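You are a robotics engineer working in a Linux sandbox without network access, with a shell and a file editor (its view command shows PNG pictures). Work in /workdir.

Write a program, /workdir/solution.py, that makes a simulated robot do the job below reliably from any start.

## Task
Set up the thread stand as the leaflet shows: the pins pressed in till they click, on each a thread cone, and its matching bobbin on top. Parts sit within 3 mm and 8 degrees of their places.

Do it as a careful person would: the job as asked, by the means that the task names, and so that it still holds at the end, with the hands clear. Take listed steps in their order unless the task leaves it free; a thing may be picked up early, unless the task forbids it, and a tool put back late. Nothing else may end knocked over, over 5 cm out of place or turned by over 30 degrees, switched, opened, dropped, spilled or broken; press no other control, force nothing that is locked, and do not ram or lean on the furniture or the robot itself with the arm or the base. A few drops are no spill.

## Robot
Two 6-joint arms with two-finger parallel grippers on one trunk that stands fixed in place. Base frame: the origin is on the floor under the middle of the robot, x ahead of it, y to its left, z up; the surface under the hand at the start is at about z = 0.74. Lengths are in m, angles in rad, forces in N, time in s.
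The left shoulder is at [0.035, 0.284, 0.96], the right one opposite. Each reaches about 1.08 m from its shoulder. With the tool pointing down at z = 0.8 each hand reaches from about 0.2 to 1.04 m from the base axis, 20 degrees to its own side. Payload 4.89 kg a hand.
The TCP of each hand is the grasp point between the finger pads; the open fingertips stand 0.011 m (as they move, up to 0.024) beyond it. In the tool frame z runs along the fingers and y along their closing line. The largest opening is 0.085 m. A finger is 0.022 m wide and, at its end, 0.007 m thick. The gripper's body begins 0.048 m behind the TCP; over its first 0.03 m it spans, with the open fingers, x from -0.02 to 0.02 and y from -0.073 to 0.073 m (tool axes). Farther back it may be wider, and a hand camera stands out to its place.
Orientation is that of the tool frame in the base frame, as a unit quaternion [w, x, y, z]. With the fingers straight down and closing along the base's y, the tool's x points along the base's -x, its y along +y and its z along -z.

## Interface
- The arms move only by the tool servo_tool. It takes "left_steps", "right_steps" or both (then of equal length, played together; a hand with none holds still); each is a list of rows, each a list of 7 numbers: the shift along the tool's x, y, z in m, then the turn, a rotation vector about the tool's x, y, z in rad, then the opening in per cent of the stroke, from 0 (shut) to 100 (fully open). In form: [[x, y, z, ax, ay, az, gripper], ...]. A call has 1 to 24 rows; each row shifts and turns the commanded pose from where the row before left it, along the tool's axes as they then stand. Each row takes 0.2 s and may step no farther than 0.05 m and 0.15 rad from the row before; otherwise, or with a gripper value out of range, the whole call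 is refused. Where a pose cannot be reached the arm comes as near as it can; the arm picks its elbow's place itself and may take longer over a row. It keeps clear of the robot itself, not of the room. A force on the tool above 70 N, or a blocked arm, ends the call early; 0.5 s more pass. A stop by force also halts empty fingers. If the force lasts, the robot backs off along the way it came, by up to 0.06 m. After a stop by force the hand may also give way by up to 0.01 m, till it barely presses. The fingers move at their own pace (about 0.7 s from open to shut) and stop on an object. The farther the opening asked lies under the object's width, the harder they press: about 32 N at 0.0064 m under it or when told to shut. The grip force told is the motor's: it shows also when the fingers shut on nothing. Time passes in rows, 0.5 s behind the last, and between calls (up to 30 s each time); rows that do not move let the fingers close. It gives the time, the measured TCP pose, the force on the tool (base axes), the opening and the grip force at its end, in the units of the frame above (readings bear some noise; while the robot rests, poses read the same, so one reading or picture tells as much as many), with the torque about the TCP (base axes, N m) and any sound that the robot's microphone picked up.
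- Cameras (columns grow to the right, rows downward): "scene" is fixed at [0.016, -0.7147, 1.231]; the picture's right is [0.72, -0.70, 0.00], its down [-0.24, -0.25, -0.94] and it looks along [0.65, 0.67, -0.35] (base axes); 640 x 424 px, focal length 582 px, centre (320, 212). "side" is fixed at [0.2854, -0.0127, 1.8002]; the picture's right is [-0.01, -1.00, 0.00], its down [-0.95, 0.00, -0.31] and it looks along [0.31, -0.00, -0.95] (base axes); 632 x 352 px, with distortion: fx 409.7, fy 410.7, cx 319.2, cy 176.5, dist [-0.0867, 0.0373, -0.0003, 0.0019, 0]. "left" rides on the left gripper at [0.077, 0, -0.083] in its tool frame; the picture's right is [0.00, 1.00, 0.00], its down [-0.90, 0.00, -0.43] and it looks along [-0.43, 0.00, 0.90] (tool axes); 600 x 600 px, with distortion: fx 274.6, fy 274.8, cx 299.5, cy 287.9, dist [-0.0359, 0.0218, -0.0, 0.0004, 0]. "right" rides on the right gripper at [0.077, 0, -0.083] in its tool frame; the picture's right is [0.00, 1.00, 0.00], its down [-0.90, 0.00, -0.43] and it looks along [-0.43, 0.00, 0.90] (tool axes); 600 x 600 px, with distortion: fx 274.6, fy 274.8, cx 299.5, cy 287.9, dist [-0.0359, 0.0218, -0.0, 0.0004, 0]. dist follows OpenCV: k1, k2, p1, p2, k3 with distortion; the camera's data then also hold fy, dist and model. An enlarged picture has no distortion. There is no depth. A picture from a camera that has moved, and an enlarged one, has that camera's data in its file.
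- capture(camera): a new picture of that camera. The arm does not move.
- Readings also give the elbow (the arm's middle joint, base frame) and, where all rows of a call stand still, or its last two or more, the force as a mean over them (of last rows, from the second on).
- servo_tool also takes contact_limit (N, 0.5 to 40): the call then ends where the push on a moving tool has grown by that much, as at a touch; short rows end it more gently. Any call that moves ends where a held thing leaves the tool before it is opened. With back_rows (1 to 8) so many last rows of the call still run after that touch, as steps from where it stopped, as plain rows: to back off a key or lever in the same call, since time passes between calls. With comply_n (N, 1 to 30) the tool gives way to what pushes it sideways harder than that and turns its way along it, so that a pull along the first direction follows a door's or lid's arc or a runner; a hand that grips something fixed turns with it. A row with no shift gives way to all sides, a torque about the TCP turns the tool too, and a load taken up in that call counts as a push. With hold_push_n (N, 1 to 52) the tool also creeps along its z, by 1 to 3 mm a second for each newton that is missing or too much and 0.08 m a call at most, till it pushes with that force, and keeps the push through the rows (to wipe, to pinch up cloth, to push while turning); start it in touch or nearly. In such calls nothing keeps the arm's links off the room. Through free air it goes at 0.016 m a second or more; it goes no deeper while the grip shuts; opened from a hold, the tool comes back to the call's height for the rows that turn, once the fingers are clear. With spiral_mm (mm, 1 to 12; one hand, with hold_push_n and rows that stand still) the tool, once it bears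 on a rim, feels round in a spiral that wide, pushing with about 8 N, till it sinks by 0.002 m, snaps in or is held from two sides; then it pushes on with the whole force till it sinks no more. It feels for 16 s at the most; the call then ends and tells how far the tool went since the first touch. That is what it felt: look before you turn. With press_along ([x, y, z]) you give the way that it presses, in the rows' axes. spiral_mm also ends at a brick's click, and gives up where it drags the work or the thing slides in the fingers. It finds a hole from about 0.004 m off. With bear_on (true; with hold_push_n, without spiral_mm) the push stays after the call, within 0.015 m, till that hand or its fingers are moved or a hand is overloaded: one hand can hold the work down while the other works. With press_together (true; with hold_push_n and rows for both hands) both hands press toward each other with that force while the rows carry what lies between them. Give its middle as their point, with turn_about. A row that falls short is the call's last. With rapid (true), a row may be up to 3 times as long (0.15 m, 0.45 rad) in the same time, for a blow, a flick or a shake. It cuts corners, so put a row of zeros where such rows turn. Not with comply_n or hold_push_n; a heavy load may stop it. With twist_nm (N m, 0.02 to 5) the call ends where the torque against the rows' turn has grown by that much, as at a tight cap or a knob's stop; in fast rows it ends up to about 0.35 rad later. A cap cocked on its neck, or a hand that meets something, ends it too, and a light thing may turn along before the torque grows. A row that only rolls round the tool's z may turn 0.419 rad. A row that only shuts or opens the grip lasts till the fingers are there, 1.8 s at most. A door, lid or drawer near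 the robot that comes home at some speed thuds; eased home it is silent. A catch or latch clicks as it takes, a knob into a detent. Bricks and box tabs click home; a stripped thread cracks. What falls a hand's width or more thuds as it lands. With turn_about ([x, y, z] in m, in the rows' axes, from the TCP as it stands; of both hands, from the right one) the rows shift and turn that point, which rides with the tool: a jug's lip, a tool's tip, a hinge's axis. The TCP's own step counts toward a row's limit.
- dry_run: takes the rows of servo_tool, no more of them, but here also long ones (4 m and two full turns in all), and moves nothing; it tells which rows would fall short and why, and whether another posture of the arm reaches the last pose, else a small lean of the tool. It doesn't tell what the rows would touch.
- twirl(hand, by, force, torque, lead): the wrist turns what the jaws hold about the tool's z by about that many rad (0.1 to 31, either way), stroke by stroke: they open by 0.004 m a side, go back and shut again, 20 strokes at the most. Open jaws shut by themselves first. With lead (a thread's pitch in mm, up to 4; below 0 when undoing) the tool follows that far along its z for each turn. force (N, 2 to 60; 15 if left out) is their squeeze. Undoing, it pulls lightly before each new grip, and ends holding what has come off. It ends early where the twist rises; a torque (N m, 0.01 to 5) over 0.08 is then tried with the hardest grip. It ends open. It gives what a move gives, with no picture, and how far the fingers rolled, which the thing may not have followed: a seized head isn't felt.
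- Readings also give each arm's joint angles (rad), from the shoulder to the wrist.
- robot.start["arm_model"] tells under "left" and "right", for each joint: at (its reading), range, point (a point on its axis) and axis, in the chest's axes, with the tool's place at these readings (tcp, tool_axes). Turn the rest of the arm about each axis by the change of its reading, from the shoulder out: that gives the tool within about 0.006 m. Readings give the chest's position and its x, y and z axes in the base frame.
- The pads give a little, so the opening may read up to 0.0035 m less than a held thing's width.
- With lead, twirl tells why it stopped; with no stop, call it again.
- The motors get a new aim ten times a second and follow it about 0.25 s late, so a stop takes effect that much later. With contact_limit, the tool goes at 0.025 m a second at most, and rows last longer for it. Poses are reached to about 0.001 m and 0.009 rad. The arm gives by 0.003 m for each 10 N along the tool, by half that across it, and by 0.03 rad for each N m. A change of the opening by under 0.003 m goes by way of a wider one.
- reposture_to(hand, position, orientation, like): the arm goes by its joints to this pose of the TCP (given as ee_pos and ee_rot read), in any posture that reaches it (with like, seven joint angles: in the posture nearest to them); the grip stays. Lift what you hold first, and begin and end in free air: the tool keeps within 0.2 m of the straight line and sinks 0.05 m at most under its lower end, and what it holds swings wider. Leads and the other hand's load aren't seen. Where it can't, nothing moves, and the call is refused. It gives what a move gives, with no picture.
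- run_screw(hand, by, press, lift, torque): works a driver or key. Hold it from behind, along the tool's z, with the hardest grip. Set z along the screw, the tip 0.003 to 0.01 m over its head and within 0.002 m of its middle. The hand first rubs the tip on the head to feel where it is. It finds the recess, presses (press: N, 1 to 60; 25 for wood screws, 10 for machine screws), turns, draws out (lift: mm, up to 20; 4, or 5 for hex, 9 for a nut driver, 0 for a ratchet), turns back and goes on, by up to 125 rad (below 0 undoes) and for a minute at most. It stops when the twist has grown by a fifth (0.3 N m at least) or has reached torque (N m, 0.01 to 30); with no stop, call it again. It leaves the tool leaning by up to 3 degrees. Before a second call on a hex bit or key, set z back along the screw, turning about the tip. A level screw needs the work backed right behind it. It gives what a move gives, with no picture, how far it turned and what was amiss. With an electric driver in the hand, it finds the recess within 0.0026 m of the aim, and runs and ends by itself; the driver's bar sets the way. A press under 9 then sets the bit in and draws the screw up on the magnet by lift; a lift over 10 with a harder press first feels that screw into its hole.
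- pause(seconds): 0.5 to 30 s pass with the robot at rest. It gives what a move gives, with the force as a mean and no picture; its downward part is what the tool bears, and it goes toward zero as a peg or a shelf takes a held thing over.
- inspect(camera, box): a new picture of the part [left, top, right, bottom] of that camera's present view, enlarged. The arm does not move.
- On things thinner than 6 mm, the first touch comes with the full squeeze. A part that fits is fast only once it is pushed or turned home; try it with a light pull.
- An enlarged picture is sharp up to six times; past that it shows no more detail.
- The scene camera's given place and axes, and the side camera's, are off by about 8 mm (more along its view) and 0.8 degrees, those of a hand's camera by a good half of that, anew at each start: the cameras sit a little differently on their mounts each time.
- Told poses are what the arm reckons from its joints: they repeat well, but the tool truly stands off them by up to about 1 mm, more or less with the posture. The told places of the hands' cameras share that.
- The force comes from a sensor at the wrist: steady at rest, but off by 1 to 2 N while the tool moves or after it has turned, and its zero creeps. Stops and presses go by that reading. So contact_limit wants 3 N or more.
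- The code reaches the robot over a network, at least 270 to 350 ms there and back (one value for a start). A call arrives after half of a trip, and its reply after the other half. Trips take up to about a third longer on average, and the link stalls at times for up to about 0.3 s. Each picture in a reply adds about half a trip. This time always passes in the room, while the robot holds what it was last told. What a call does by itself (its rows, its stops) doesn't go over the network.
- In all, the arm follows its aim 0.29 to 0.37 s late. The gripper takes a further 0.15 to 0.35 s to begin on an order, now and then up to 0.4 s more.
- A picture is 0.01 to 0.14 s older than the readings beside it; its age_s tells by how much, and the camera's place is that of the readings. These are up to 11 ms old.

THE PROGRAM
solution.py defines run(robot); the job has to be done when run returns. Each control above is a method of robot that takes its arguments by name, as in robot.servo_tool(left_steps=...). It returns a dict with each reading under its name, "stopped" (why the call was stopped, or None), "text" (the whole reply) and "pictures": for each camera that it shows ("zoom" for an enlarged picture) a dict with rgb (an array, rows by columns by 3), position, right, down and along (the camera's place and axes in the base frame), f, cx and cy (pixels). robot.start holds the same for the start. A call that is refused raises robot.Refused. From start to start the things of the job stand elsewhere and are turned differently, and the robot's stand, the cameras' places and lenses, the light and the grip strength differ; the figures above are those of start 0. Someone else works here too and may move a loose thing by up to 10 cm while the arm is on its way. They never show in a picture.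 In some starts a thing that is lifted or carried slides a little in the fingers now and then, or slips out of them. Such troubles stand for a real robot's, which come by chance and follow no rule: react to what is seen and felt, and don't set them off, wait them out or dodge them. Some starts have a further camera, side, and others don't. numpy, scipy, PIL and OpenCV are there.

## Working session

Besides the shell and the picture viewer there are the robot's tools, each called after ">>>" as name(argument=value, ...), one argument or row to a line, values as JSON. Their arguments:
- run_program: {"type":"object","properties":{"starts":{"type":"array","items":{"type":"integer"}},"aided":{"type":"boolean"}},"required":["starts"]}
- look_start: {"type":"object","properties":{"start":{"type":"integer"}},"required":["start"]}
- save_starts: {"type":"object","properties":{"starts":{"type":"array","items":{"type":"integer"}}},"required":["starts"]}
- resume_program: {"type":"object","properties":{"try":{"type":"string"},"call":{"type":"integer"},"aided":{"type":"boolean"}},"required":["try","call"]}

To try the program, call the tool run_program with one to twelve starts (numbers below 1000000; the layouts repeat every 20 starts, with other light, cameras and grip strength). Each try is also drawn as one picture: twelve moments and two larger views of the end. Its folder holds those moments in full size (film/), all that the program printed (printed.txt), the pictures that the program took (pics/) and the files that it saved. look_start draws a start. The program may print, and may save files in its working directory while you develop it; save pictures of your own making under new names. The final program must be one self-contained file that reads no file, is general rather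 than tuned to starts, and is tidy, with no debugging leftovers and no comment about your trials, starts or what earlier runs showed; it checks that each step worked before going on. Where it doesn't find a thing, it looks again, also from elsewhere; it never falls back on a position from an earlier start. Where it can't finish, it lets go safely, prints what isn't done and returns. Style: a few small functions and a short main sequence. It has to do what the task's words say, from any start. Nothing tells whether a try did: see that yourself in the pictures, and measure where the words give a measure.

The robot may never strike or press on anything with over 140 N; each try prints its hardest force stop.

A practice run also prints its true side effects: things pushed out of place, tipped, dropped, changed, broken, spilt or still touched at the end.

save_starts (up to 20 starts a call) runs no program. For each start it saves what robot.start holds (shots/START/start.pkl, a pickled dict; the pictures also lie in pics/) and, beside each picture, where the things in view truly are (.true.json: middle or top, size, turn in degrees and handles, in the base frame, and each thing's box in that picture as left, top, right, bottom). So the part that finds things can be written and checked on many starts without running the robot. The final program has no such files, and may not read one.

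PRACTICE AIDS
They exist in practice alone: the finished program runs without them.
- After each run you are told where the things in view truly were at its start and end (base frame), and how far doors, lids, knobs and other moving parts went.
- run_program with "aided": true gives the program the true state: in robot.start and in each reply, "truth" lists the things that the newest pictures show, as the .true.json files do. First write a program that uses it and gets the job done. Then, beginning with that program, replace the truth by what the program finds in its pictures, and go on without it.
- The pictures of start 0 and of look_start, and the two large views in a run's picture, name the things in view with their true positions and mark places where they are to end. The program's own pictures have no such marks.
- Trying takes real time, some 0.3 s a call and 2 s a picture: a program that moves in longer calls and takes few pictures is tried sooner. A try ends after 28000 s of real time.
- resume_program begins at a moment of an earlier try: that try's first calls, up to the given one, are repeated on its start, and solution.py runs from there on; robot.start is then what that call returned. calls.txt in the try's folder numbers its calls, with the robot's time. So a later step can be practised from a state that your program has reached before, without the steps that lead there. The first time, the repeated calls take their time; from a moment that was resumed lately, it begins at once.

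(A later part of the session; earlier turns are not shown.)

```bash
cd /workdir && cat src/z_log.py build.sh ed.py dr.sh ev.sh sh.sh mkresume.py t47.py t45.py; ls runs | tail -50
```

```text
import pickle as _pickle, time as _time, sys as _sys, traceback as _tb, re as _re
np.set_printoptions(precision=2, suppress=True, linewidth=220)
_LOG = []
_F = open('log.txt', 'w', buffering=1)
_N = [0, 0.0]
def _p(*a): print('#%d t=%.0f' % tuple(_N), *a, file=_F)
def _s(x):
    if isinstance(x, Thing): return '%s/%s@%s ax%s s%.2f' % (x.kind, x.colour, (x.at(0) * 1000).round(1), np.array2string(x.axis, precision=3), x.score)
    if isinstance(x, Hand): return x.name
    if isinstance(x, np.ndarray) and x.shape == (4, 4):
        return 'T%s%s' % ((x[:3, 3] * 1000).round(1), np.array2string(Rotation.from_matrix(x[:3, :3] * (-1, 1, -1)).as_euler("ZYX"), precision=3))
    if isinstance(x, list) and len(x) > 6: return _s(x[0]) if x[0].kind != 'leaflet' else ''
    if isinstance(x, (tuple, list)): return '(' + ' '.join(map(_s, x[:4])) + ')'
    if isinstance(x, (View, Bench)): return ''
    if isinstance(x, float): return '%.4g' % x
    return str(x)
_look = Hand.look
def _logged_look(self, *a, **k):
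    if _KINDS and _N[0] - _BEGAN[0] > 110 and _sys._getframe(1).f_code.co_name != 'see_seat': raise Unfinished('DEV CAP')
    v = _look(self, *a, **k)
    by = _sys._getframe(1).f_code.co_name
    if by == 'look_over': by = _sys._getframe(2).f_code.co_name
    _LOG.append(dict(T=v.T, f=v.f, centre=v.centre, tool=v.tool, gap=v.gap, hand=self.name, by=by,
                     held=None if v.held is None else (v.held.kind, v.held.colour, v.held.T)))
    _pickle.dump(_LOG, open('views.pkl', 'wb'))
    _p('   view', len(_LOG) - 1, self.name, by, _s(v.tool))
    return v
Hand.look = _logged_look
def _wrap(name, only=None):
    f = globals()[name]
    def g(*a, **k):
        t = _time.process_time(); by = _sys._getframe(1).f_code.co_name
        r = f(*a, **k)
        if only is None or by in only: _p(name, by, *map(_s, a), '->', _s(r), '(%.1fs)' % (_time.process_time() - t))
        return r
    globals()[name] = g
_wrap('best_grip', ('pick',))
for _n in 'calibrate find_stand pick aim insert place sits survey search_fallen set_down set_clear drag_clear stays_home choose'.split():
    if _n in globals(): _wrap(_n)
_wrap('locate', ('pick', 'aim', 'see_seat', 'see_load', 'hunt'))
_wrap('best_pose', ('place',))
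_move = Hand.move
def _logged_move(self, *g, **k):
    r = _move(self, *g, **k)
    if not r and not self.reply['stopped'] and 'hold_push_n' not in k: _p('FELLSHORT', self.name, _s(self.T), 'goal', _s(g[-1]), self.reply[self.name + '_joint angles'])
    return r
Hand.move = _logged_move
_note = Bench.note
def _logged_note(self, t):
    if not any(norm(o.at(0.5) - t.at(0.5)) < 0.008 for o in self.like(t)) and _sys._getframe(2).f_code.co_name not in ('pick', 'g'): _p('  note', _s(t))
    _note(self, t)
Bench.note = _logged_note
class _Robot:
    def __init__(self, r): self._r = r
    def __getattr__(self, n):
        f = getattr(self._r, n)
        if n in ('start', 'Refused'): return f
        def g(**k):
            if _DROP[0] and n == 'servo_tool':
                key = [a for a in k if 'steps' in a][0]; rows = k[key]; w = _DROP[0]; _DROP[0] = 0
                j = int(_RNG.integers(2, max(3, len(rows) - 1))); _p('DEVDROP at row', j, 'of', len(rows))
                g(**{key: rows[:j] + [row[:6] + [100 * (w + .005) / OPEN] for row in rows[j:j + 4]]})
                return dict(g(**{key: [[0] * 7] * 4}), stopped='dev drop')
            r = f(**k); _N[0] += 1
            if 'time_s' in r:
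                _N[1] = r['time_s']; h = 'left' if 'left_steps' in k else 'right'
                extra = [l for l in r['text'].split('\n') if not _re.match(r'(time_s|left|right|chest)', l) and l.strip()]
                _p('     ', n[:5], h[0], len(k.get(h + '_steps', ())), {a: b for a, b in k.items() if 'steps' not in a} or '', (np.array(r[h + '_ee_pos']) * 1000).round(1),
                   'F', r[h + '_force'], 'gap %.1f' % (r[h + '_finger_gap'] * 1000), r[h + '_grip_force'], ' | '.join(extra).replace("the force on the tool changed by as much as was asked; the commanded pose now lies on the row's line, as far along as the tool got", 'TOUCH')[:400])
            for t in r.get('truth') or []:
                key = (t['name'], tuple(t['centre']), t.get('tilt'))
                if key not in _SEEN:
                    if _N[0] > 60: _p('        TRUE', t['name'], t['centre'], 'tilt', t.get('tilt'), t.get('foot_top_z'))
                    _SEEN.add(key)
            return r
        return g
_SEEN = set()
_DROP, _DROPPED, _KINDS = [0], set(), ()
_place = place
def place(bench, hand, kind, colour):
    if kind in _KINDS and (kind, colour) not in _DROPPED and not hand.source.lying:
        _DROPPED.add((kind, colour)); _DROP[0] = hand.width
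    return _place(bench, hand, kind, colour)
_mount = mount
def mount(bench, hands, kind, colour):
    if _KINDS and STEPS.index((kind, colour)) > STEPS.index((_KINDS[-1], 'purple')): raise Unfinished('DEV END')
    _BEGAN[0] = _N[0]
    try: return _mount(bench, hands, kind, colour)
    except Unfinished as e:
        if not _KINDS: raise
        _p('DEVFAIL', kind, colour, e); print('DEVFAIL', kind, colour, e); _BEGAN[0] = _N[0]
        for h in hands:
            if h.load: set_down(h)
_BEGAN = [999]
_run = run
def run(robot):
    global _RNG
    _RNG = np.random.default_rng(int(list(robot.start['pictures'].values())[-1]['rgb'].sum()) if robot.start.get('pictures') else 0)
    try: _run(_Robot(robot))
    except Exception: _p(_tb.format_exc()); print('CRASH', _tb.format_exc()[-300:])
    print('t', _N, 'cpu %.0f' % _time.process_time())
#!/bin/bash
cat src/[a-z]_*.py | sed "s/_KINDS = \[0\], set(), ()/_KINDS = [0], set(), (${1})/" > solution.py
def sub(f,*pairs):
    s=open('/workdir/src/'+f).read()
    for a,b in zip(pairs[::2],pairs[1::2]):
        assert s.count(a)==1,(f,a,s.count(a));s=s.replace(a,b)
    open('/workdir/src/'+f,'w').write(s)
#!/bin/bash
# one line per drop
for d in "$@"; do echo "== $d $(head -c 150 $d/printed.txt | head -1) $(tail -1 $d/printed.txt)"; grep -E "DEVDROP|DEVFAIL|FELLSHORT|stays_home.*False|left the tool|locate hunt|pick mount.*-> None|place mount.*False|insert.*False|set_clear|drag_clear|thud|aim place.*None" $d/log.txt | grep -v set_down | sed -E 's/ +/ /g; s/\([0-9.]+s\)//; s/locate hunt .*->/hunt/; s/pick mount .*->/pick/; s/servo.*heard/heard/; s/servo.*left the tool.*/LEFT/; s/_clear.*/_clear/; s/ t=[0-9]+//' | cut -c1-110 | tr '\n' ';' | sed 's/\(#[0-9]*\) DEVDROP/\n\1 DROP/g' | cut -c1-${W:-600}; echo; done
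#!/bin/bash
# unusual events in the given runs
for d in "$@"; do echo "== $d $(tail -1 $d/printed.txt)"; grep -E "left the tool|thud|pop|pick mount.*-> None|place mount.*False|aim place.*None|insert.*False|set_down|search_fallen|find_stand aim|Traceback|stopped" $d/log.txt | grep -v "TOUCH$" | sed -E 's/ +/ /g; s/ax\[[^]]*\]//g; s/\([0-9.]+s\)//; s/\(right left\) //; s/the commanded pose.*//' | cut -c1-170 | head -${N:-14}; done
#!/bin/bash
# usage: sh.sh run from to
awk -v a=$2 -v b=$3 '{n=substr($1,2)+0} n>=a && n<=b' runs/$1/log.txt | grep -v "search_fallen\|survey\|best_pose\|best_grip\|aim place" | sed -E 's/ +/ /g; s/\([0-9.]+s\)//; s/ ax\[0\. 0\. 1\.\] s0.00//g; s/locate (\w+) .*->/\1 ->/; s/(pick|place|choose) mount .*->/\1 ->/; s/\{.contact_limit.: ([0-9]+)\}/cl\1/; s/servo //; s/ t=[0-9]+//' | cut -c1-${4:-200}
# usage: mkresume.py RUN CALL KIND COLOUR : solution.py that mounts this one part from that moment on
from t33 import *
import os
r,call,step=sys.argv[1],int(sys.argv[2]),(sys.argv[3],sys.argv[4])
log=pickle.load(open(f'runs/{r}/views.pkl','rb'));fs=sorted(glob.glob(f'runs/{r}/pics/*zoom.json'),key=lambda f:int(f.split('/')[-1].split('_')[0]));cal={}
for e,f in zip(log[::-1],fs[::-1]):
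    if e['hand'] not in cal: cal[e['hand']]=((inv(e['tool']@CAMERA)@e['T']).tolist(),float(json.load(open(f))['position'][2]-(e['tool']@CAMERA)[2,3]))
b=Bench(stand_of(r),STEPS[STEPS.index(step):])
for l in open(f'runs/{r}/log.txt'):
    if l[0]=='#' and int(l.split()[0][1:])>call: break
    if '  note' in l: b.note(th(re.search(TH,l)))
    if 'locate aim' in l:
        a,c=[th(m) for m in re.finditer(TH,l)]
        if c.score>.5: b.stand=b.stand.moved(pose((c.at(0)-a.at(0))*(1,1,0)))
loose=[(t.kind,t.colour,t.T.tolist()) for t in b.loose if (t.kind,t.colour) in b.todo or t.kind=='block']
os.system('./build.sh')
open('solution.py','a').write(f'''
def _run(robot):
    hands = right, left = Hand(robot, "right"), Hand(robot, "left")
    right.other, left.other = left, right
    for h in hands: h.mount_error, h.height_error = np.array({cal}[h.name][0]), {cal}[h.name][1]; h.parked = abs(h.T[1,3]) > .5
    b = Bench(Thing("stand", "wood", np.array({b.stand.T.tolist()})), {b.todo}); _N[0] = 100
    b.loose = [Thing(k, c, np.array(T)) for k, c, T in {loose}]
    {"mount(b, hands, *%s)" % (step,) if len(sys.argv) < 6 else "b.todo = []; print([stays_home(b, hands, c) for c in COLOURS])"}
_init = Hand.__init__
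def _i(self, robot, name):
    robot.start.setdefault("arm_model", {({h:{'point':np.array(pickle.load(open('shots/0/start.pkl','rb'))['arm_model'][h]['point']).tolist()} for h in ('left','right')})})
    robot.start.setdefault("pictures", {{}}).update(robot.capture(camera=name)["pictures"])
    for k, v in robot.pause(seconds=0.5).items(): robot.start.setdefault(k, v)
    _init(self, robot, name)
Hand.__init__ = _i
''')
from t33 import *
ims=[]
for r,h,cs in (('17',(738,-117,761),(54,56,59,67)),('11',(671,-104.5,787),(127,131,133,145)),('16',(670,-104.8,787),(146,148)),('6',(688,-167,761),(69,71,73,81,110)),('9',(687,-266,761),(102,104,118))):
    for c in cs:
        v=view_at('027_start'+r,c);t=time.time();H=Thing('hole','white',pose(np.array(h)*MM));p=search_hole(v,H)
        print(r,c,(p.at(0)*1000-h).round(1),p.axis,'s%.2f'%p.score,'view angle %.2f'%np.arccos(unit(v.eye-H.at(0))[2]),has_colour(v,H.moved(pose(6*MM*UP))),'%.1fs'%(time.time()-t));ims.append(crop(v,[p],S=200))
tile(ims,7)
from t33 import *
ims=[]
for a in sys.argv[1:]:
    r,cs=a.split(':');r='027_start'+r if '_' not in r else r
    for c in cs.split(','):
        v=view_at(r,int(c));im=draw(v,[]);im=cv2.resize(im,(300,300),interpolation=cv2.INTER_AREA);cv2.putText(im,f'{r[9:]}:{c}',(4,16),0,.5,(0,255,255));ims.append(im)
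tile(ims,5)
012_start23
012_start24
012_start25
012_start9
013_start0
013_start10
013_start15
013_start3
014_start1
014_start12
014_start4
014_start7
015_start7
016_start1
016_start12
016_start13
016_start4
017_start15
017_start18
017_start23
017_start26
017_start27
017_start28
017_start29
017_start30
017_start31
017_start32
017_start33
017_start34
018_start29
019_start13
020_start13
021_start13
022_start12
023_start4
024_start10
024_start14
024_start19
024_start2
024_start5
024_start8
025_start10
026_start10
027_start11
027_start16
027_start17
027_start4
027_start6
027_start9
028_start27
```

```bash
cd /workdir && cat t33.py dev.py t40.py t35.py t15.py; W=1500 ./dr.sh runs/027_start{4,6,17}
```

```text
from dev import *
from t32 import stand_of
vec=lambda s:np.array(s.replace(',',' ').split(),float)
def th(m):
    a=unit(vec(m[4]));r=np.cross(UP,a);r=unit(r)*np.arccos(np.clip(a[2],-1,1));return Thing(m[1],m[2],pose(vec(m[3])*MM,r),float(m[5]))
TH=r'(\w+)/(\w+)@\[(.*?)\] ax\[(.*?)\] s([\d.]+)'
def cases(r):
    """(call, wide?, part, spot, known, truth middle)"""
    b=Bench(stand_of(r),list(STEPS));out=[];pend=[];true={}
    for l in open(f'runs/{r}/log.txt'):
        n=int(l.split()[0][1:]) if l[0]=='#' else 0;ts=[th(m) for m in re.finditer(TH,l)]
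        if '  note' in l:
            for c in pend:
                if c[5] is None and ts[0].kind=='pin' and ts[0].lying and n-c[0]<12: c[5]=ts[0].at(.5)
            b.note(ts[0])
        elif 'TRUE' in l and 'cone' in l: true[l.split()[3]]=vec(re.search(r'\[(.*?)\]',l)[1])
        elif 'pick mount' in l: b.forget(ts[0])
        elif 'place place' in l or 'place mount' in l:
            w=l.split();k=(w[5],w[6])
            if 'True' in l and k in b.todo: b.todo.remove(k)
        elif 'search_fallen' in l:
            wide=' 0.15 ->' in l;spot=vec(re.search(r's[\d.]+ \[(.*?)\]',l)[1]) if wide else ts[0].at(.5)
            c=[n,wide,Thing(ts[0].kind,ts[0].colour),spot,[t for t in b.things() if t.kind not in HOLES],true.get(ts[0].colour)];pend.append(c)
    return [c for c in pend if c[5] is not None and abs(c[5]-c[3])[:2].max()<(.14 if c[1] else .03)]
if __name__=='__main__':
  for r in runs('012_start15','012_start18','012_start23','013_start[03]','013_start15','014*')[int(sys.argv[1])::2]:
    seen={}
    for n,wide,part,spot,known,true in cases(r):
        k=tuple(true.round(2));seen[k]=seen.get(k,0)+wide
        if wide and seen[k]<3:
            v=view_at(r,n);g=search_fallen(v,part,spot,.15,known);d=np.array([norm((x.at(.5)-true)[:2]) for x in g])
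            print(r,n,part.kind,part.colour,'OK ' if d[0]<.03 else 'BAD','true %.2f false %.2f'%(max([x.score for x,e in zip(g,d) if e<.03]+[0]),max([x.score for x,e in zip(g,d) if e>=.03]+[0])),flush=True)
import pickle,glob,json,time,sys
for f in sorted(glob.glob('/workdir/src/[a-y]_*.py')): exec(compile(open(f).read(),f,'exec'))
np.set_printoptions(precision=2,suppress=True,linewidth=200)
def draw(view,things,box=None,k=1):
    im=(np.clip(view.rgb,0,1)[:,:,::-1]*255).astype('u1').copy();im=cv2.resize(im,None,fx=k,fy=k,interpolation=cv2.INTER_CUBIC)
    for t in things:
        P,px,n,s=view.edges(t)
        for p in px[s]:
            q=np.round((p+.5)*k-.5).astype(int);im[q[1],q[0]]=(0,255,0) if t.colour!='green' else (0,0,255)
            if k>1: im[q[1]+1,q[0]]=im[q[1],q[0]+1]=im[q[1],q[0]]
        if s.any(): cv2.putText(im,'%.2f'%t.score,tuple((px[s].max(0)*k).astype(int)),0,.4,(255,255,0))
    return im
def tile(ims,cols,S=None,path='/workdir/v/a.png'):
    if S: ims=[cv2.resize(i,(S,S),interpolation=cv2.INTER_AREA) for i in ims]
    ims=list(ims)
    while len(ims)%cols: ims.append(ims[0]*0)
    cv2.imwrite(path,np.vstack([np.hstack(ims[i:i+cols]) for i in range(0,len(ims),cols)]))
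def load(run):
    log=pickle.load(open(f'/workdir/runs/{run}/views.pkl','rb'));fs=sorted(glob.glob(f'/workdir/runs/{run}/pics/*zoom.png'),key=lambda f:int(f.split('/')[-1].split('_')[0]));out=[]
    for e,f in zip(log,fs):
        v=View(cv2.imread(f)[:,:,::-1].astype('f4')/255,e['T'],e['f'],e['centre'],e['tool'],e['gap'],Thing(*e['held']) if e['held'] else None)
        v.hand,v.by,v.file=e['hand'],e['by'],f;out.append(v)
    return out
def truth(n):
    out={}
    for f in glob.glob(f'/workdir/shots/{n%20}/pics/*.true.json'):
        d=json.load(open(f));d=d if isinstance(d,list) else d.get('things',d)
        for t in d:
            w=t['name'].split();kind=w[-1]
            if kind!='pin': out[kind,w[0] if kind=='cone' else w[1]]=t
    return out
def crop(view,things,r=None,S=200):
    c=np.round(view.project(things[0].at(.5))).astype(int);r=r or int((things[0].length*.4+.018)/view.pixel_size(things[0].at(.5)))
    big=cv2.copyMakeBorder(view.rgb,r,r,r,r,0);c=np.clip(c,0,599)
    k=S/(2*r);sub=cv2.resize(big[c[1]:c[1]+2*r,c[0]:c[0]+2*r],(S,S),interpolation=cv2.INTER_CUBIC)
    return draw(replace(view,rgb=sub,f=view.f*k,centre=(view.centre-c+r+.5)*k-.5,held=None),things)
import re
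def view_at(run,call):
    idx={int(m[1]):int(m[2]) for m in (re.match(r'#(\d+) \S+ +view (\d+)',l) for l in open(f'/workdir/runs/{run}/log.txt')) if m}
    log=pickle.load(open(f'/workdir/runs/{run}/views.pkl','rb'));fs=sorted(glob.glob(f'/workdir/runs/{run}/pics/*zoom.png'),key=lambda f:int(f.split('/')[-1].split('_')[0]))
    e,f=log[idx[call]],fs[idx[call]+len(fs)-len(log)]
    return View(cv2.imread(f)[:,:,::-1].astype('f4')/255,e['T'],e['f'],e['centre'],e['tool'],e['gap'],Thing(*e['held']) if e['held'] else None)
def fits(run,who):
    vec=lambda s:np.array(s.split(),float)
    def th(k,c,p,a,s):
        a=vec(a);a[2]=np.sqrt(max(0,1-a[0]**2-a[1]**2));return Thing(k,c,pose(vec(p)*MM,np.cross(UP,a)),float(s))
    for l in open(f'/workdir/runs/{run}/log.txt'):
        m=re.search(r'#(\d+) \S+ locate (\w+) +(\w+)/(\w+)@\[(.*?)\] ax\[(.*?)\] s(\S+) (.*?)-> \S+@\[(.*?)\] ax\[(.*?)\] s(\S+)',l)
        if m and m[2] in who: yield int(m[1]),m[2],m[8],th(m[3],m[4],m[5],m[6],m[7]),th(m[3],m[4],m[9],m[10],m[11])
def runs(*pats): return [d.split('/')[-1] for p in pats for d in sorted(glob.glob('/workdir/runs/'+p))]
from t35 import *
def fake(self,*g,**k): print('   ',self.name,self.coordinates(g[-1])*(1000,1000,1000,1,1,1),k);self.T=g[-1];return True
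Hand.move=fake;Hand.park=lambda s:0;Hand.travel=lambda s,T,o:setattr(s,'T',T);Hand.rise=lambda s:0
for s,c,step in ((13,429,('bobbin','red')),(12,411,('bobbin','red')),(4,666,('bobbin','blue')),(1,331,('cone','blue')),(12,462,('bobbin','yellow'))):
    r='016_start%d'%s;b=bench_for(s,r,step)
    p=[th(re.search(TH,l)) for l in open(f'runs/{r}/log.txt') if '  note %s/%s'%step in l and int(l.split()[0][1:])<=c][-1];b.note(p)
    t=time.time();print(s,step,p.at(.5)*1000,p.axis,bool(best_grip(b,hands,p,None)));
    try: drag_clear(b,hands,p)
    except Unfinished as e: print(e)
    print(b.stand.at(0)*1000);print(time.time()-t)
from t33 import *
class R: start=pickle.load(open('shots/0/start.pkl','rb'))
hands=right,left=Hand(R,'right'),Hand(R,'left');right.other,left.other=left,right
def mk(kind,col,mid,ax):
    a=unit(np.array(ax,float));r=unit(np.cross(UP,a))*np.arccos(a[2]);t=Thing(kind,col,pose(turn=r));return t.moved(pose(np.array(mid)*MM-t.at(.5)))
def bench_for(s,r,step):
    b=Bench(stand_of(r),STEPS[STEPS.index(step):])
    for (k,c),t in truth(s).items():
        if (k,c) in b.todo: b.note(mk(k,c,np.array(t['centre'])*1000,(0,0,1)))
    b.note(Thing('block','wood',b.stand.T@pose((.075,-.235,0))));return b
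if __name__=='__main__':
  for s,col,mid,ax in ((1,'yellow',(797.6,76.3,759.6),(-.81,-.59,-.09)),(12,'orange',(831.4,-68.3,759.7),(-.96,.25,-.09)),(12,'yellow',(849,-147,759.5),(-.1,.99,-.08)),(4,'purple',(651,16.7,765.4),(0,.95,-.33)),(7,'blue',(612,-93,791),(-.67,-.5,-.54)),(1,'green',(599,65,793),(0,0,1)),(1,'purple',(574,-34,793),(0,0,1)),(4,'green',(694,49,793),(0,0,1)),(12,'green',(650,-34,793),(0,0,1))):
    b=bench_for(s,'014_start%d'%s,('cone',col));p=mk('cone',col,mid,ax);b.note(p)
    try:
        part,goal=choose(b,hands,b.seat('cone',col));g=best_grip(b,hands,part,goal);print(s,col,bool(goal),g and (g[0].name,g[0].coordinates(g[1]),g[2],round(1000*b.room(apply(g[1],gripper_points(opening_for(p,g[2]))),p),1)))
    except Unfinished as e: print(s,col,e)
exec(open('dev.py').read())
class R: pass
import collections
for n in range(20):
    r=R();r.start=pickle.load(open(f'shots/{n}/start.pkl','rb'))
    hands=[Hand(r,'right'),Hand(r,'left')]
    tr=truth(n);pins=[]
    for f in glob.glob(f'/workdir/shots/{n}/pics/*.true.json'):
        d=json.load(open(f));d=d if isinstance(d,list) else d.get('things',d)
        pins+=[t['centre'] for t in d if 'pin' in t['name']]
    pins=np.array(pins);b=np.r_[pins[:,0].min()+.024,pins[:,1].max()-.048,.743]
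    block=Thing('block','wood',pose(b));stand=Thing('stand','wood',pose(b-(.075,-.235,0)))
    bench=Bench(stand,list(STEPS));bench.note(block)
    for h in block.holes(): bench.note(Thing('pin','white',raised(h.T,-.012)))
    for (k,c),t in tr.items(): bench.note(Thing(k,c,pose(np.array(t['centre'])-PROFILES[k][-1,1]/2*UP)))
    out=[];t0=time.time()
    for st in STEPS:
        seat=bench.seat(*st);part=min(bench.like(seat),key=lambda p:norm(p.at(0)-seat.at(0)))
        h,T,w=best_grip(bench,hands,part,seat) or (None,)*3
        if h:
            load=part.moved(inv(T));c1=best_pose(bench,h,part,load,w)[0];h.T=T;bench.forget(part);c2,T2=best_pose(bench,h,seat,load,w);h.T=T2
            a=h.coordinates(T);out.append('%s%s%s'%(h.name[0],'' if abs(a[4])<.01 else 'p%.2f'%a[4],'' if max(c1,c2)<1.3 else '(%.1f %.1f)'%(c1,c2)))
        else: out.append('NONE');bench.forget(part)
        bench.todo.remove(st)
    print(n,stand.at(0)[:2],*out,round(time.time()-t0))
== runs/027_start4 DEVFAIL pin purple DEV CAP t [507, 2110.1] cpu 1090

#46 DROP at row 12 of 18;#47 heard: thud;#68 set_clear;
#91 DROP at row 13 of 16;#92 heard: thud;
#120 DROP at row 4 of 15;
#153 DROP at row 2 of 20;
#204 DROP at row 10 of 17;#205 heard: thud;#217 pick None ;#225 pick None ;#233 pick None ;#241 pick None ;#249 pick None ;#257 pick None ;#265 pick None ;#273 pick None ;#281 pick None ;#289 pick None ;#297 pick None ;#305 pick None ;#309 DEVFAIL pin purple DEV CAP;
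#317 DROP at row 7 of 14;#318 heard: thud;#332 drag_clear;#350 set_clear;
#374 DROP at row 6 of 13;#375 heard: thud;#404 set_clear;#416 aim place left cone orange -> None ;#418 aim place left cone orange -> None ;#420 aim place left cone orange -> None ;#422 aim place left cone orange -> None ;#424 aim place left cone orange -> None ;#426 aim place left cone orange -> None ;#428 aim place left cone orange -> None ;
#461 DROP at row 9 of 20;#462 heard: thud;
#493 DROP at row 11 of 14;

== runs/027_start6 DEVFAIL pin yellow DEV CAP t [824, 3807.7] cpu 2190

#47 DROP at row 4 of 17;#78 pick None ;#81 pick None ;#87 pick None ;#101 pick None ;#104 pick None ;#117 pick None ;#119 pick None ;#126 pick None ;#133 pick None ;#155 pick None ;
#166 DROP at row 4 of 16;#167 heard: thud;#178 pick None ;#184 pick None ;#190 pick None ;#196 pick None ;#212 insert place right T[666.9 18.9 835.4][ 0.522 -0.5 -0. ] -> False ;#217 insert place right T[669.1 20.6 835.4][ 0.524 -0.442 -0.004] -> False ;#222 insert place right T[669.6 21.1 834.5][ 0.535 -0.443 -0.005] -> False ;#227 insert place right T[668.7 19.9 833.2][ 0.526 -0.442 -0.006] -> False ;
#243 DROP at row 2 of 15;#255 pick None ;#265 pick None ;#271 pick None ;#277 pick None ;#287 pick None ;#293 pick None ;#299 pick None ;#305 pick None ;#311 pick None ;#325 pick None ;#331 pick None ;#337 pick None ;#343 pick None ;#348 DEVFAIL pin yellow DEV CAP;
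#355 DROP at row 8 of 20;#356 heard: thud;
#393 DROP at row 10 of 18;#394 heard: thud;#428 drag_clear;
#439 DROP at row 8 of 15;#440 heard: thud;#459 pick None ;#469 pick None ;#480 pick None ;#485 pick None ;#502 set_clear;
#528 DROP at row 7 of 11;#550 set_clear;
#575 DROP at row 3 of 15;#576 heard: thud;#605 set_clear;#625 pick None ;
#636 DROP at row 11 of 13;#637 heard: thud;#653 aim place left cone yellow -> None ;#657 aim place left cone yellow -> None ;#661 aim place left cone yellow -> None ;#665 aim place left cone yellow -> None ;#669 aim place left cone yellow -> None ;#673 aim place left cone yellow -> None ;#677 aim place left cone yellow -> None ;#696 aim place left cone yellow -> None ;#700 aim place left cone yellow -> None ;#704 aim place left cone yellow -> None ;#708 aim place left cone yellow -> None ;#712 aim place left cone yellow -> None ;#716 aim place left cone yellow -> None ;#720 aim place left cone yellow -> None ;#736 DEVFAIL cone yellow DEV CAP;
#747 DROP at row 10 of 13;#757 DEVFAIL cone green the green cone lies where the fingers cannot get at it;
#764 DROP at row 13 of 17;#774 DEVFAIL cone blue the blue cone lies where the fingers cannot get at it;
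#781 DROP at row 11 of 15;#804 set_clear;

== runs/027_start17 DEVFAIL pin red DEV CAP t [764, 3143.3] cpu 1494

#46 DROP at row 4 of 20;#47 heard: thud;#59 pick None ;#67 pick None ;#75 pick None ;#83 pick None ;#91 pick None ;#99 pick None ;#107 pick None ;#115 pick None ;#123 pick None ;#131 pick None ;#139 pick None ;#147 pick None ;#151 DEVFAIL pin red DEV CAP;
#158 DROP at row 13 of 15;
#191 DROP at row 2 of 15;
#224 DROP at row 9 of 20;#225 heard: thud;#246 set_clear;
#273 DROP at row 9 of 18;#274 heard: thud;#283 DEVFAIL pin blue the white pin lies where the fingers cannot get at it;#287 drag_clear;#287 DEVFAIL pin purple the white pin lies where the fingers cannot get at it;
#295 DROP at row 2 of 15;#316 aim place left cone red -> None ;#320 aim place left cone red -> None ;#324 aim place left cone red -> None ;#328 aim place left cone red -> None ;#332 aim place left cone red -> None ;#336 aim place left cone red -> None ;#340 aim place left cone red -> None ;#359 aim place left cone red -> None ;#363 aim place left cone red -> None ;#367 aim place left cone red -> None ;#371 aim place left cone red -> None ;#375 aim place left cone red -> None ;#379 aim place left cone red -> None ;#383 aim place left cone red -> None ;#399 DEVFAIL cone red DEV CAP;
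#410 DROP at row 11 of 16;#411 heard: thud;#434 set_clear;
#458 DROP at row 8 of 19;#459 heard: thud;
#490 DROP at row 8 of 13;#512 set_clear;
#536 DROP at row 3 of 11;#537 heard: thud;#559 set_clear;#571 aim place left cone blue -> None ;#575 aim place left cone blue -> None ;#579 aim place left cone blue -> None ;#583 aim place left cone blue -> None ;#587 aim place left cone blue -> None ;#591 aim place left cone blue -> None ;#595 aim place left cone blue -> None ;#616 aim place left cone blue -> None ;#620 aim place left cone blue -> None ;#624 aim place left cone blue -> None ;#628 aim place left cone blue -> None ;#632 aim place left cone blue -> None ;#636 aim place left cone blue -> None ;#640 aim place left cone blue -> None ;#646 DEVFAIL cone blue DEV CAP;
#654 DROP at row 20 of 23;#655 heard: thud;#675 aim place left cone purple -> None ;#679 aim place left cone purple -> None ;#683 aim place left cone purple -> None ;#687 aim place left cone purple -> None ;#691 aim place left cone purple -> None ;#695 aim place left cone purple -> None ;#699 aim place left cone purple -> None ;#718 aim place left cone purple -> None ;#722 aim place left cone purple -> None ;#726 aim place left cone purple -> None ;#730 aim place left cone purple -> None ;#734 aim place left cone purple -> None ;#738 aim place left cone purple -> None ;#742 aim place left cone purple -> None ;#758 LEFT;#763 DEVFAIL cone purple DEV CAP;
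```

View /workdir/start0/pics/000_side.png

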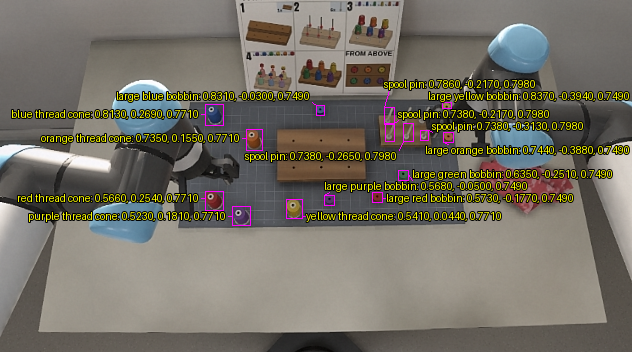

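```bash
cd /workdir && ./sh.sh 027_start4 204 226 220; echo; ./sh.sh 027_start17 273 288 220; echo; ./sh.sh 027_start4 404 432 220
```

```text
#204 r 1 [ 835.4 -263.4 839.4] F [-0.1, 0.0, 0.1] gap 5.6 33.0 
#204 pick -> right 
#204 DEVDROP at row 10 of 17
#205 r 14 [701.8 -54.9 955.9] F [0.5, -0.1, -0.2] gap 10.9 0.0 heard: thud
#206 r 4 [701.9 -55.1 955.9] F [0.4, 0.0, -0.2] gap 0.0 27.9 
#207 r 1 [701.9 -55.1 955.9] F [0.3, -0.2, 0.0] gap 0.0 27.4 
#208 r 1 [701.9 -55.1 955.9] F [0.2, -0.2, 0.1] gap 19.9 0.0 
#209 r 2 [701.9 -55.1 955.9] F [0.2, -0.2, 0.1] gap 19.9 0.1 
#210 view 55 right see_seat T[702. -56.2 956.2][ 0.269 0.003 -0.002]
#210 see_seat -> pin/white@[699.8 -56.2 752.8] ax[0.002 0.002 1. ] s0.21 
#210 sits place right pin/white@[702.7 -55.7 753. ] -> False 
#210 place place right pin purple -> False 
#211 r 8 [ 742.3 -55.4 1019.3] F [-0.3, 0.5, 0.2] gap 19.9 0.0 
#213 r 9 [654.7 20.4 929.3] F [0.4, 0.7, 0.6] gap 19.9 0.0 
#214 view 57 right hunt T[655. 18.9 929.8][-0.001 -0.002 0.003]
#214 note pin/white@[660.9 -39.8 757.2] ax[-0.628 0.777 0.034] s0.95
#214 choose -> (pin/white@[660.9 -39.8 757.2] ax[-0.628 0.777 0.034] s0.95 pin/white@[702.7 -55.7 753. ]) 
#215 r 24 [611. 34.9 925.3] F [-2.0, -2.6, -0.6] gap 14.0 0.0 
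#216 r 8 [601.5 38. 922.3] F [-2.7, -3.0, -2.4] gap 14.0 0.1 
#217 view 58 right pick T[601.4 36.8 922.5][2.665 0.975 0.48 ]
#217 pick -> pin/white@[660.9 -39.8 757.2] ax[-0.628 0.777 0.034] s0.00 
#217 pick -> None 
#218 r 24 [ 634.7 37.7 1001.8] F [0.5, -0.6, 0.5] gap 14.0 0.0 
#219 r 8 [ 641.7 38.1 1019.7] F [0.2, 0.9, 0.0] gap 14.0 0.0 
#221 r 8 [658.1 16.2 928.8] F [-0.2, 1.1, 0.5] gap 14.0 0.0 
#222 view 60 right hunt T[658.3 15. 929.4][-0. -0.003 -0.007]
#222 note pin/white@[660.9 -39.7 757.2] ax[-0.628 0.778 0.03 ] s0.97
#222 choose -> (pin/white@[660.9 -39.7 757.2] ax[-0.628 0.778 0.03 ] s0.97 pin/white@[702.7 -55.7 753. ]) 
#223 r 24 [612.2 33.4 925.2] F [-1.4, -2.6, -1.3] gap 14.0 0.0 
#224 r 8 [601.4 37.5 922.1] F [-2.9, -3.0, -2.4] gap 14.0 0.0 
#225 view 61 right pick T[601.1 36.4 922.2][2.663 0.98 0.475]
#225 pick -> pin/white@[660.9 -39.7 757.2] ax[-0.628 0.778 0.03 ] s0.00 
#225 pick -> None 
#226 r 24 [ 633.6 37.6 1001.7] F [0.1, -0.3, 0.1] gap 14.0 0.1 

#273 r 1 [ 785.7 -212.8 840.1] F [-0.6, 0.0, -0.1] gap 5.9 31.7 
#273 pick -> right 
#273 DEVDROP at row 9 of 18
#274 r 13 [653.8 71. 989.1] F [0.1, -1.0, -0.7] gap 10.9 0.1 heard: thud
#275 r 4 [653.7 71.1 989.3] F [0.6, -0.9, -0.8] gap 0.0 27.8 
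#276 r 1 [653.7 71.1 989.3] F [0.8, -1.0, -0.9] gap 0.0 27.6 
#277 r 1 [653.7 71.1 989.3] F [0.1, -0.9, -0.9] gap 19.9 0.0 
#278 r 2 [653.7 71.1 989.3] F [0.6, -0.7, -1.4] gap 19.9 0.1 
#279 view 86 right see_seat T[652.6 71.2 989.7][ 0.26 -0.008 -0.004]
#279 see_seat -> pin/white@[640. 62.8 749.4] ax[-0.003 -0.011 1. ] s0.50 
#279 sits place right pin/white@[652. 71. 753.] -> False 
#279 place place right pin blue -> False 
#280 r 8 [ 694. 71.1 1019.6] F [-0.7, -0.1, 0.0] gap 19.9 0.1 
#282 r 8 [673.7 18.3 949. ] F [0.0, -0.6, -0.1] gap 19.9 0.1 
#283 view 88 right hunt T[672.4 18.3 949. ][-0. -0. 0.003]
#283 note pin/white@[665.4 -20.6 764. ] ax[-0.615 0.775 -0.145] s0.84
#283 choose -> (pin/white@[728.7 52.7 762.1] ax[-0.982 0.106 -0.158] s0.69 None) 
#283 DEVFAIL pin blue the white pin lies where the fingers cannot get at it
#283 choose -> (pin/white@[665.4 -20.6 764. ] ax[-0.615 0.775 -0.145] s0.84 None) 
#284 r 20 [636. 18.3 923.3] F [-3.4, 0.4, 3.6] gap 0.0 27.3 
#285 r 4 cl4 [636.3 18.1 797.6] F [0.5, 0.5, 1.6] gap 0.0 27.4 stopped in row 4 (right hand): TOUCH
#286 r 13 {'hold_push_n': 4} [600.3 17.7 788.8] F [0.3, 0.2, 0.2] gap 0.0 26.9 
#287 r 5 [600. 17.4 923.9] F [0.4, -0.1, 0.1] gap 0.0 27.2 
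#287 drag_clear mount (right left) pin/white@[665.4 -20.6 764. ] ax[-0.615 0.775 -0.145] s0.84 -> True 
#287 choose -> (pin/white@[728.7 52.7 762.1] ax[-0.982 0.106 -0.158] s0.69 None) 
#287 DEVFAIL pin purple the white pin lies where the fingers cannot get at it
#287 choose -> (cone/red@[854.3 375.3 742.9] ax[0. 0. 1.] s0.98 cone/red@[720.1 144.9 796. ]) 
#288 r 17 [ 422. -519.5 1039.9] F [3.5, -0.4, -3.9] gap 0.0 27.3 

#404 l 5 [687.6 314.7 923.9] F [0.6, -0.5, -0.3] gap 40.9 0.0 
#404 set_down set_clear left T[688.2 313.7 767.9][-1.7 -0.041 0. ] -> None 
#404 set_clear mount (right left) left cone/orange@[770.4 19.4 796. ] -> None 
#404 choose -> (cone/orange@[682.8 271.6 764.2] ax[ 0.129 0.989 -0.07 ] s0.92 cone/orange@[770.4 19.4 796. ]) 
#405 l 24 [688.8 322.2 923.7] F [-1.4, -0.8, -2.0] gap 40.9 0.1 
#406 l 12 [689.1 324.5 919.6] F [-1.6, -0.4, -1.4] gap 40.9 0.1 
#407 view 117 left pick T[688.5 324.2 919.7][ 1.443 1.143 -0.001]
#407 pick -> cone/orange@[682.2 272.3 762.4] ax[ 0.14 0.987 -0.083] s0.80 
#408 l 8 [690.7 324.8 817.9] F [-2.0, -0.4, -0.5] gap 40.9 0.1 
#409 view 118 left pick T[690.2 324.4 818.3][ 1.422 1.151 -0.008]
#409 pick -> cone/orange@[682.3 271.7 762. ] ax[ 0.141 0.986 -0.085] s0.95 
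#410 l 2 [689.9 324. 816.9] F [-2.2, -0.6, -1.0] gap 40.9 0.0 
#411 l 3 cl4 [690.1 323.7 761.5] F [-0.2, -0.3, -0.1] gap 40.3 0.0 stopped in row 3 (left hand): TOUCH
#412 l 1 [690. 323.9 762.6] F [-0.1, 0.1, -0.8] gap 40.9 0.1 
#413 l 1 [690. 323.9 762.6] F [-0.1, 0.1, -0.7] gap 32.5 33.6 
#413 pick -> left 
#414 l 24 [733.8 149.7 955.3] F [1.0, 0.1, -0.3] gap 31.6 34.3 
#415 l 18 [767.3 12.3 962.1] F [2.7, 0.6, 2.3] gap 31.6 34.0 
#416 view 119 left aim T[766.9 11.8 962.4][-1.826 -0.49 -0.001]
#416 see_load -> cone/orange@[764.1 7.1 931. ] ax[-0.001 -0.006 1. ] s0.51 
#416 see_load -> cone/orange@[763.1 -2.8 926.1] ax[0.028 0.105 0.994] s0.61 
#417 l 2 [769.5 12. 963. ] F [2.2, 0.7, 1.9] gap 31.6 33.8 
#418 view 120 left aim T[768.9 11.3 963.4][-1.833 -0.5 -0.005]
#418 see_load -> cone/orange@[766.4 5.9 931.6] ax[0.004 0.003 1. ] s0.52 
#418 see_load -> cone/orange@[765.7 -6.6 928.9] ax[0.04 0.179 0.983] s0.47 
#419 l 2 [768.8 12.4 962.3] F [2.4, 0.7, 2.1] gap 31.6 33.2 
#420 view 121 left aim T[768.3 11.7 962.9][-1.824 -0.499 -0.005]
#420 see_load -> cone/orange@[765.5 6.5 931.3] ax[0.004 0.003 1. ] s0.51 
#420 see_load -> cone/orange@[762.7 -5.9 912.1] ax[0.079 0.222 0.972] s0.42 
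#421 l 2 [768.7 12.3 962.2] F [2.3, 0.9, 2.0] gap 31.6 34.0 
#422 view 122 left aim T[768.1 11.6 963. ][-1.826 -0.491 -0.001]
#422 see_load -> cone/orange@[766.6 6.4 932.2] ax[-0.002 -0.004 1. ] s0.55 
#422 see_load -> cone/orange@[764.2 0.6 928.9] ax[0.039 0.039 0.998] s0.56 
#423 l 2 [768.7 12.3 962.3] F [2.5, 0.8, 1.9] gap 31.6 34.4 
#424 view 123 left aim T[768.1 11.6 963. ][-1.826 -0.491 -0.001]
#424 see_load -> cone/orange@[766.5 6.4 932.2] ax[-0.002 -0.004 1. ] s0.53 
#424 see_load -> cone/orange@[764.1 1. 928.3] ax[0.058 0.021 0.998] s0.55 
#425 l 2 [768.8 12.4 962.1] F [3.1, 1.4, 1.5] gap 31.6 34.3 
#426 view 124 left aim T[768.2 11.9 962.8][-1.837 -0.502 0.004]
#426 see_load -> cone/orange@[766.6 6.2 931. ] ax[-0.004 0.008 1. ] s0.51 
#426 see_load -> cone/orange@[765.8 -6.2 928.5] ax[0.018 0.186 0.982] s0.49 
#427 l 2 [768.8 12.3 962. ] F [2.6, 0.8, 1.8] gap 31.6 33.8 
#428 view 125 left aim T[768.5 11.7 962.7][-1.824 -0.499 -0.005]
#428 see_load -> cone/orange@[765.9 6.6 931.3] ax[0.004 0.002 1. ] s0.47 
#428 see_load -> cone/orange@[764.7 1.8 928.8] ax[0.048 0.046 0.998] s0.55 
#428 place place left cone orange -> False 
#429 l 24 [718.7 213.2 948.4] F [0.2, -0.7, -0.6] gap 31.6 33.4 
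#430 l 18 [690.3 324.2 798.9] F [-0.2, 0.2, -0.7] gap 31.6 33.4 
#431 l 2 cl4 [690.3 324. 794.2] F [-0.3, 0.1, -1.0] gap 31.6 34.3 stopped in row 1 (left hand): TOUCH
#432 l 1 [690.3 324.2 794.3] F [0.2, 0.3, -0.3] gap 41.7 0.1 
```

```bash
cd /workdir && ./sh.sh 027_start6 745 776 220; cat t32.py | head -30
```

```text
#745 l 2 [462.7 174.6 838. ] F [-0.9, -0.7, -0.7] gap 47.1 0.1 
#746 l 3 cl4 [462.7 174.2 796. ] F [0.2, -0.2, 0.4] gap 47.1 0.1 
#747 l 1 [462.7 174.2 796.1] F [0.2, -0.1, 0.3] gap 33.2 39.9 
#747 pick -> left 
#747 DEVDROP at row 10 of 13
#748 l 13 [614. 86.6 935.5] F [1.2, 0.5, 0.8] gap 38.1 0.1 
#749 l 4 [614. 86.6 935.5] F [0.9, 0.6, 0.5] gap 0.0 30.8 
#750 l 1 [614. 86.6 935.5] F [0.9, 0.7, 0.5] gap 0.0 30.3 
#751 l 1 [614. 86.6 935.5] F [0.9, 0.4, 0.7] gap 47.1 0.1 
#752 l 2 [614. 86.6 935.5] F [1.0, 0.4, 0.7] gap 47.1 0.1 
#753 view 245 left see_seat T[614.9 86.6 936.1][-0.519 -0.005 -0.002]
#753 see_seat -> cone/green@[601. 81.4 776. ] ax[ 0.001 -0.002 1. ] s0.22 
#753 sits place left cone/green@[602. 93.8 774. ] -> False 
#753 place place left cone green -> False 
#754 l 10 [ 653.9 86.2 1019.6] F [-0.7, -0.5, -0.5] gap 47.1 0.0 
#756 l 7 [658.8 72.5 942.1] F [-0.3, -0.5, -0.2] gap 47.1 0.1 
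#757 view 247 left hunt T[659.6 72.6 942.3][-0. -0.002 -0.001]
#757 note cone/green@[623.3 101.1 801.3] ax[-0.204 -0.863 -0.463] s0.81
#757 choose -> (cone/green@[623.3 101.1 801.3] ax[-0.204 -0.863 -0.463] s0.81 None) 
#757 DEVFAIL cone green the green cone lies where the fingers cannot get at it
#757 choose -> (cone/blue@[579.2 342.2 743. ] ax[ 0. -0. 1.] s0.66 cone/blue@[601.9 19.8 774. ]) 
#758 l 13 [578.2 342. 923.8] F [-0.1, -1.0, -0.3] gap 47.1 0.0 
#759 view 248 left pick T[579.1 342. 924.1][-0.001 0.001 0.001]
#759 pick -> cone/blue@[579.5 342.2 742.7] ax[-0.002 -0. 1. ] s0.94 
#760 l 8 [579.2 342.2 837.4] F [-0.2, -0.5, -0.3] gap 47.1 0.0 
#761 view 249 left pick T[579.8 342.2 837.7][-0.001 0.001 0.001]
#761 pick -> cone/blue@[579.5 342. 742.8] ax[-0.002 0. 1. ] s0.98 
#762 l 2 [579.1 342.3 837.4] F [-0.4, -0.2, -0.3] gap 47.1 0.0 
#763 l 3 cl4 [578.9 342.1 796. ] F [0.0, -0.1, -0.1] gap 47.1 0.0 
#764 l 1 [578.8 342.1 796.2] F [0.2, -0.1, -0.1] gap 31.9 39.5 
#764 pick -> left 
#764 DEVDROP at row 13 of 17
#765 l 17 [614. 11.9 935. ] F [1.6, 1.0, 0.9] gap 38.1 0.1 
#766 l 4 [614. 11.9 935.1] F [1.4, 0.8, 0.9] gap 0.0 30.9 
#767 l 1 [614. 11.9 935.1] F [1.3, 0.8, 0.8] gap 0.0 31.2 
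#768 l 1 [614. 11.9 935.1] F [1.5, 0.9, 0.6] gap 46.8 0.1 
#769 l 2 [614. 11.9 935.1] F [1.8, 0.6, 0.8] gap 46.8 0.0 
#770 view 250 left see_seat T[614.9 11.9 935.6][-0.525 -0. 0.002]
#770 see_seat -> cone/blue@[610.5 28.3 776. ] ax[-0.002 -0.004 1. ] s0.19 
#770 sits place left cone/blue@[601.9 19.8 774. ] -> False 
#770 place place left cone blue -> False 
#771 l 10 [ 653.6 12.1 1020. ] F [0.4, 0.1, -0.7] gap 46.8 0.1 
#773 l 7 [667.1 37.4 985.5] F [-0.2, -0.5, -0.1] gap 46.8 0.0 
#774 view 252 left hunt T[668.1 37.5 986.1][ 0. 0.004 -0.002]
#774 note cone/blue@[606.1 23.5 795.9] ax[0.835 0.513 0.2 ] s0.93
#774 choose -> (cone/blue@[606.1 23.5 795.9] ax[0.835 0.513 0.2 ] s0.93 None) 
#774 DEVFAIL cone blue the blue cone lies where the fingers cannot get at it
#774 choose -> (cone/purple@[743.4 174.4 743. ] ax[ 0. -0. 1.] s0.98 cone/purple@[601.8 -54.2 774. ]) 
#775 l 10 [742.8 174.6 924. ] F [-0.3, -0.3, -0.4] gap 46.8 0.0 
#776 view 253 left pick T[743.4 174.6 924.3][-0. -0.002 0. ]
#776 pick -> cone/purple@[743.6 174.3 742.7] ax[-0.002 -0. 1. ] s0.93 
from dev import *
def stand_of(run):
    for l in open(f'runs/{run}/log.txt'):
        m=re.search(r'calibrate .*-> stand/wood@\[(.*?)\]',l)
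        if m: p=np.array(m[1].split(),float)*MM
    return Thing('stand','wood',pose(p))
if __name__=='__main__':
  ims=[]
  for s,c,col,spot in ((1,211,'yellow',(.68,0)),(12,197,'orange',(.73,-.03)),(7,252,'orange',(.66,-.1)),(12,275,'yellow',(.77,-.19))):
    r='014_start%d'%s;v=view_at(r,c);b=Bench(stand_of(r),STEPS[STEPS.index(('cone',col)):])
    known=[t for t in b.things() if t.kind not in HOLES];w=v.without(known)
    p=search_fallen(w,Thing('cone',col),np.array(spot),.15);print(s,c,p.at(.5),p.axis,p.score);ims.append(draw(w,[p]))
  for s,c,col,spot in ((1,225,'yellow',(.787,.075)),(12,204,'orange',(.822,-.069)),(12,295,'yellow',(.85,-.147)),(4,508,'purple',(.651,.02)),(4,493,'purple',(.651,.02)),(4,497,'purple',(.651,.02)),(7,436,'blue',(.612,-.093))):
    r='014_start%d'%s;v=view_at(r,c)
    p=locate(v,search_fallen(v,Thing('cone',col),np.array(spot),.03),15*MM,30*MM,.8);print(s,c,p.at(.5)*1000,p.axis,p.score);ims.append(draw(v,[p]))
  v=view_at('014_start1',305);b=Bench(stand_of('014_start1'),STEPS[9:]);b.take_in(v);print([(t.kind,t.colour,t.at(0)*1000,t.score) for t in b.loose]);ims.append(draw(v,b.loose))
  tile(ims,4,330)
```

```bash
cd /workdir && python t45.py 4:409,416,428,217 6:757,774 17:283,281 && ./sh.sh 027_start4 432 460 200
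```

```text
#432 l 1 [690.3 324.2 794.3] F [0.2, 0.3, -0.3] gap 41.7 0.1 
#433 l 5 [690.2 324.5 919.2] F [-0.1, 0.4, -0.1] gap 41.7 0.0 
#433 set_down mount left -> None 
#434 l 22 [ 729.9 324.2 1020.3] F [0.7, 0.1, 1.2] gap 41.7 0.1 
#436 l 7 [728.5 315.8 941.4] F [0.9, 0.0, 1.4] gap 41.7 0.0 
#437 view 127 left hunt T[728.4 315.3 942. ][-0.005 0.001 0.001]
#437 note cone/orange@[685.1 286.9 762.1] ax[ 0.123 0.989 -0.085] s0.90
#437 choose -> (cone/orange@[685.1 286.9 762.1] ax[ 0.123 0.989 -0.085] s0.90 cone/orange@[770.4 19.4 796. ]) 
#438 l 22 [691.8 339.7 919.3] F [0.1, -0.8, 1.0] gap 41.7 0.0 
#439 view 128 left pick T[691.5 339.2 919.9][1.456 1.153 0.009]
#439 pick -> cone/orange@[684.5 286.7 761.9] ax[ 0.126 0.989 -0.083] s0.79 
#440 l 8 [690.9 338.2 817.3] F [-0.2, 0.0, 0.7] gap 41.7 0.0 
#441 view 129 left pick T[690.5 338. 817.7][1.457 1.154 0.013]
#441 pick -> cone/orange@[684.4 286.5 761.9] ax[ 0.125 0.988 -0.085] s0.96 
#442 l 2 [691.6 339.2 817.5] F [0.1, -0.3, 0.2] gap 41.7 0.0 
#443 l 3 cl4 [691.5 338.7 761.4] F [-1.5, -0.3, 1.8] gap 41.7 0.1 stopped in row 3 (left hand): TOUCH
#444 l 1 [691.4 338.6 762.6] F [0.2, 0.2, 0.3] gap 41.7 0.1 
#445 l 1 [691.4 338.6 762.6] F [0.1, 0.5, -0.1] gap 32.5 34.5 
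#445 pick -> left 
#446 l 24 [733.5 156.8 956.8] F [1.0, 0.0, 0.1] gap 32.5 33.7 
#447 l 18 [767.7 12.2 963.9] F [1.7, 1.5, 1.8] gap 32.5 34.1 
#448 view 130 left aim T[767.1 11.8 964.3][-1.832 -0.503 0.001]
#448 see_load -> cone/orange@[765.8 6.6 912.2] ax[-0.001 0.004 1. ] s0.96 
#448 see_load -> cone/orange@[765.8 6.6 912.3] ax[0. 0.006 1. ] s0.96 
#448 aim -> pin/white@[769.7 19.8 775. ] ax[ 0. -0. 1.] s0.95 
#449 l 2 [771.5 26.1 930.5] F [1.9, 1.4, 3.1] gap 32.5 33.3 
#450 l 3 cl4 [771.5 25.1 847.3] F [0.6, -0.2, 0.6] gap 32.5 33.7 stopped in row 3 (left hand): TOUCH
#451 l 1 [771.4 25.1 847.3] F [0.2, -0.1, -0.2] gap 32.5 34.2 
#451 insert place left T[771. 24.6 848.1][-1.831 -0.497 -0. ] -> True 
#452 l 1 [771.4 25.1 847.2] F [0.2, -0.1, -0.5] gap 47.3 0.1 
#453 l 3 [770.7 25.5 926.1] F [0.0, -0.7, -0.7] gap 47.3 0.1 
#454 view 131 left see_seat T[770.3 25. 926.4][-1.83 -0.495 -0.004]
#454 see_seat -> cone/orange@[769.6 20.1 795.4] ax[ 0.002 -0.002 1. ] s0.93 
#454 sits place left cone/orange@[769.7 19.8 796. ] -> True 
#454 place place left cone orange -> True 
#454 choose -> (cone/yellow@[559.1 327.9 743. ] ax[ 0. -0.002 1. ] s0.70 cone/yellow@[769.8 -54.2 796. ]) 
#455 l 23 [559.7 328.2 922.7] F [-1.0, -1.3, -2.1] gap 47.3 0.1 
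#456 view 132 left pick T[559.5 327.9 923.7][ 0.001 -0.003 0.001]
#456 pick -> cone/yellow@[559.4 328. 743.1] ax[-0. -0.002 1. ] s0.94 
#457 l 8 [559.2 328.3 837.6] F [-1.5, -1.2, -1.4] gap 47.3 0.2 
#458 view 133 left pick T[559. 327.6 838.3][0.001 0.002 0. ]
#458 pick -> cone/yellow@[559.4 327.6 743.2] ax[-0.002 -0.001 1. ] s0.98 
#459 l 2 [559.3 328.4 837.7] F [-2.0, -1.4, -1.7] gap 47.3 0.0 
#460 l 3 cl4 [559.5 328.1 796.5] F [0.5, -0.1, 0.1] gap 47.3 0.1 
```

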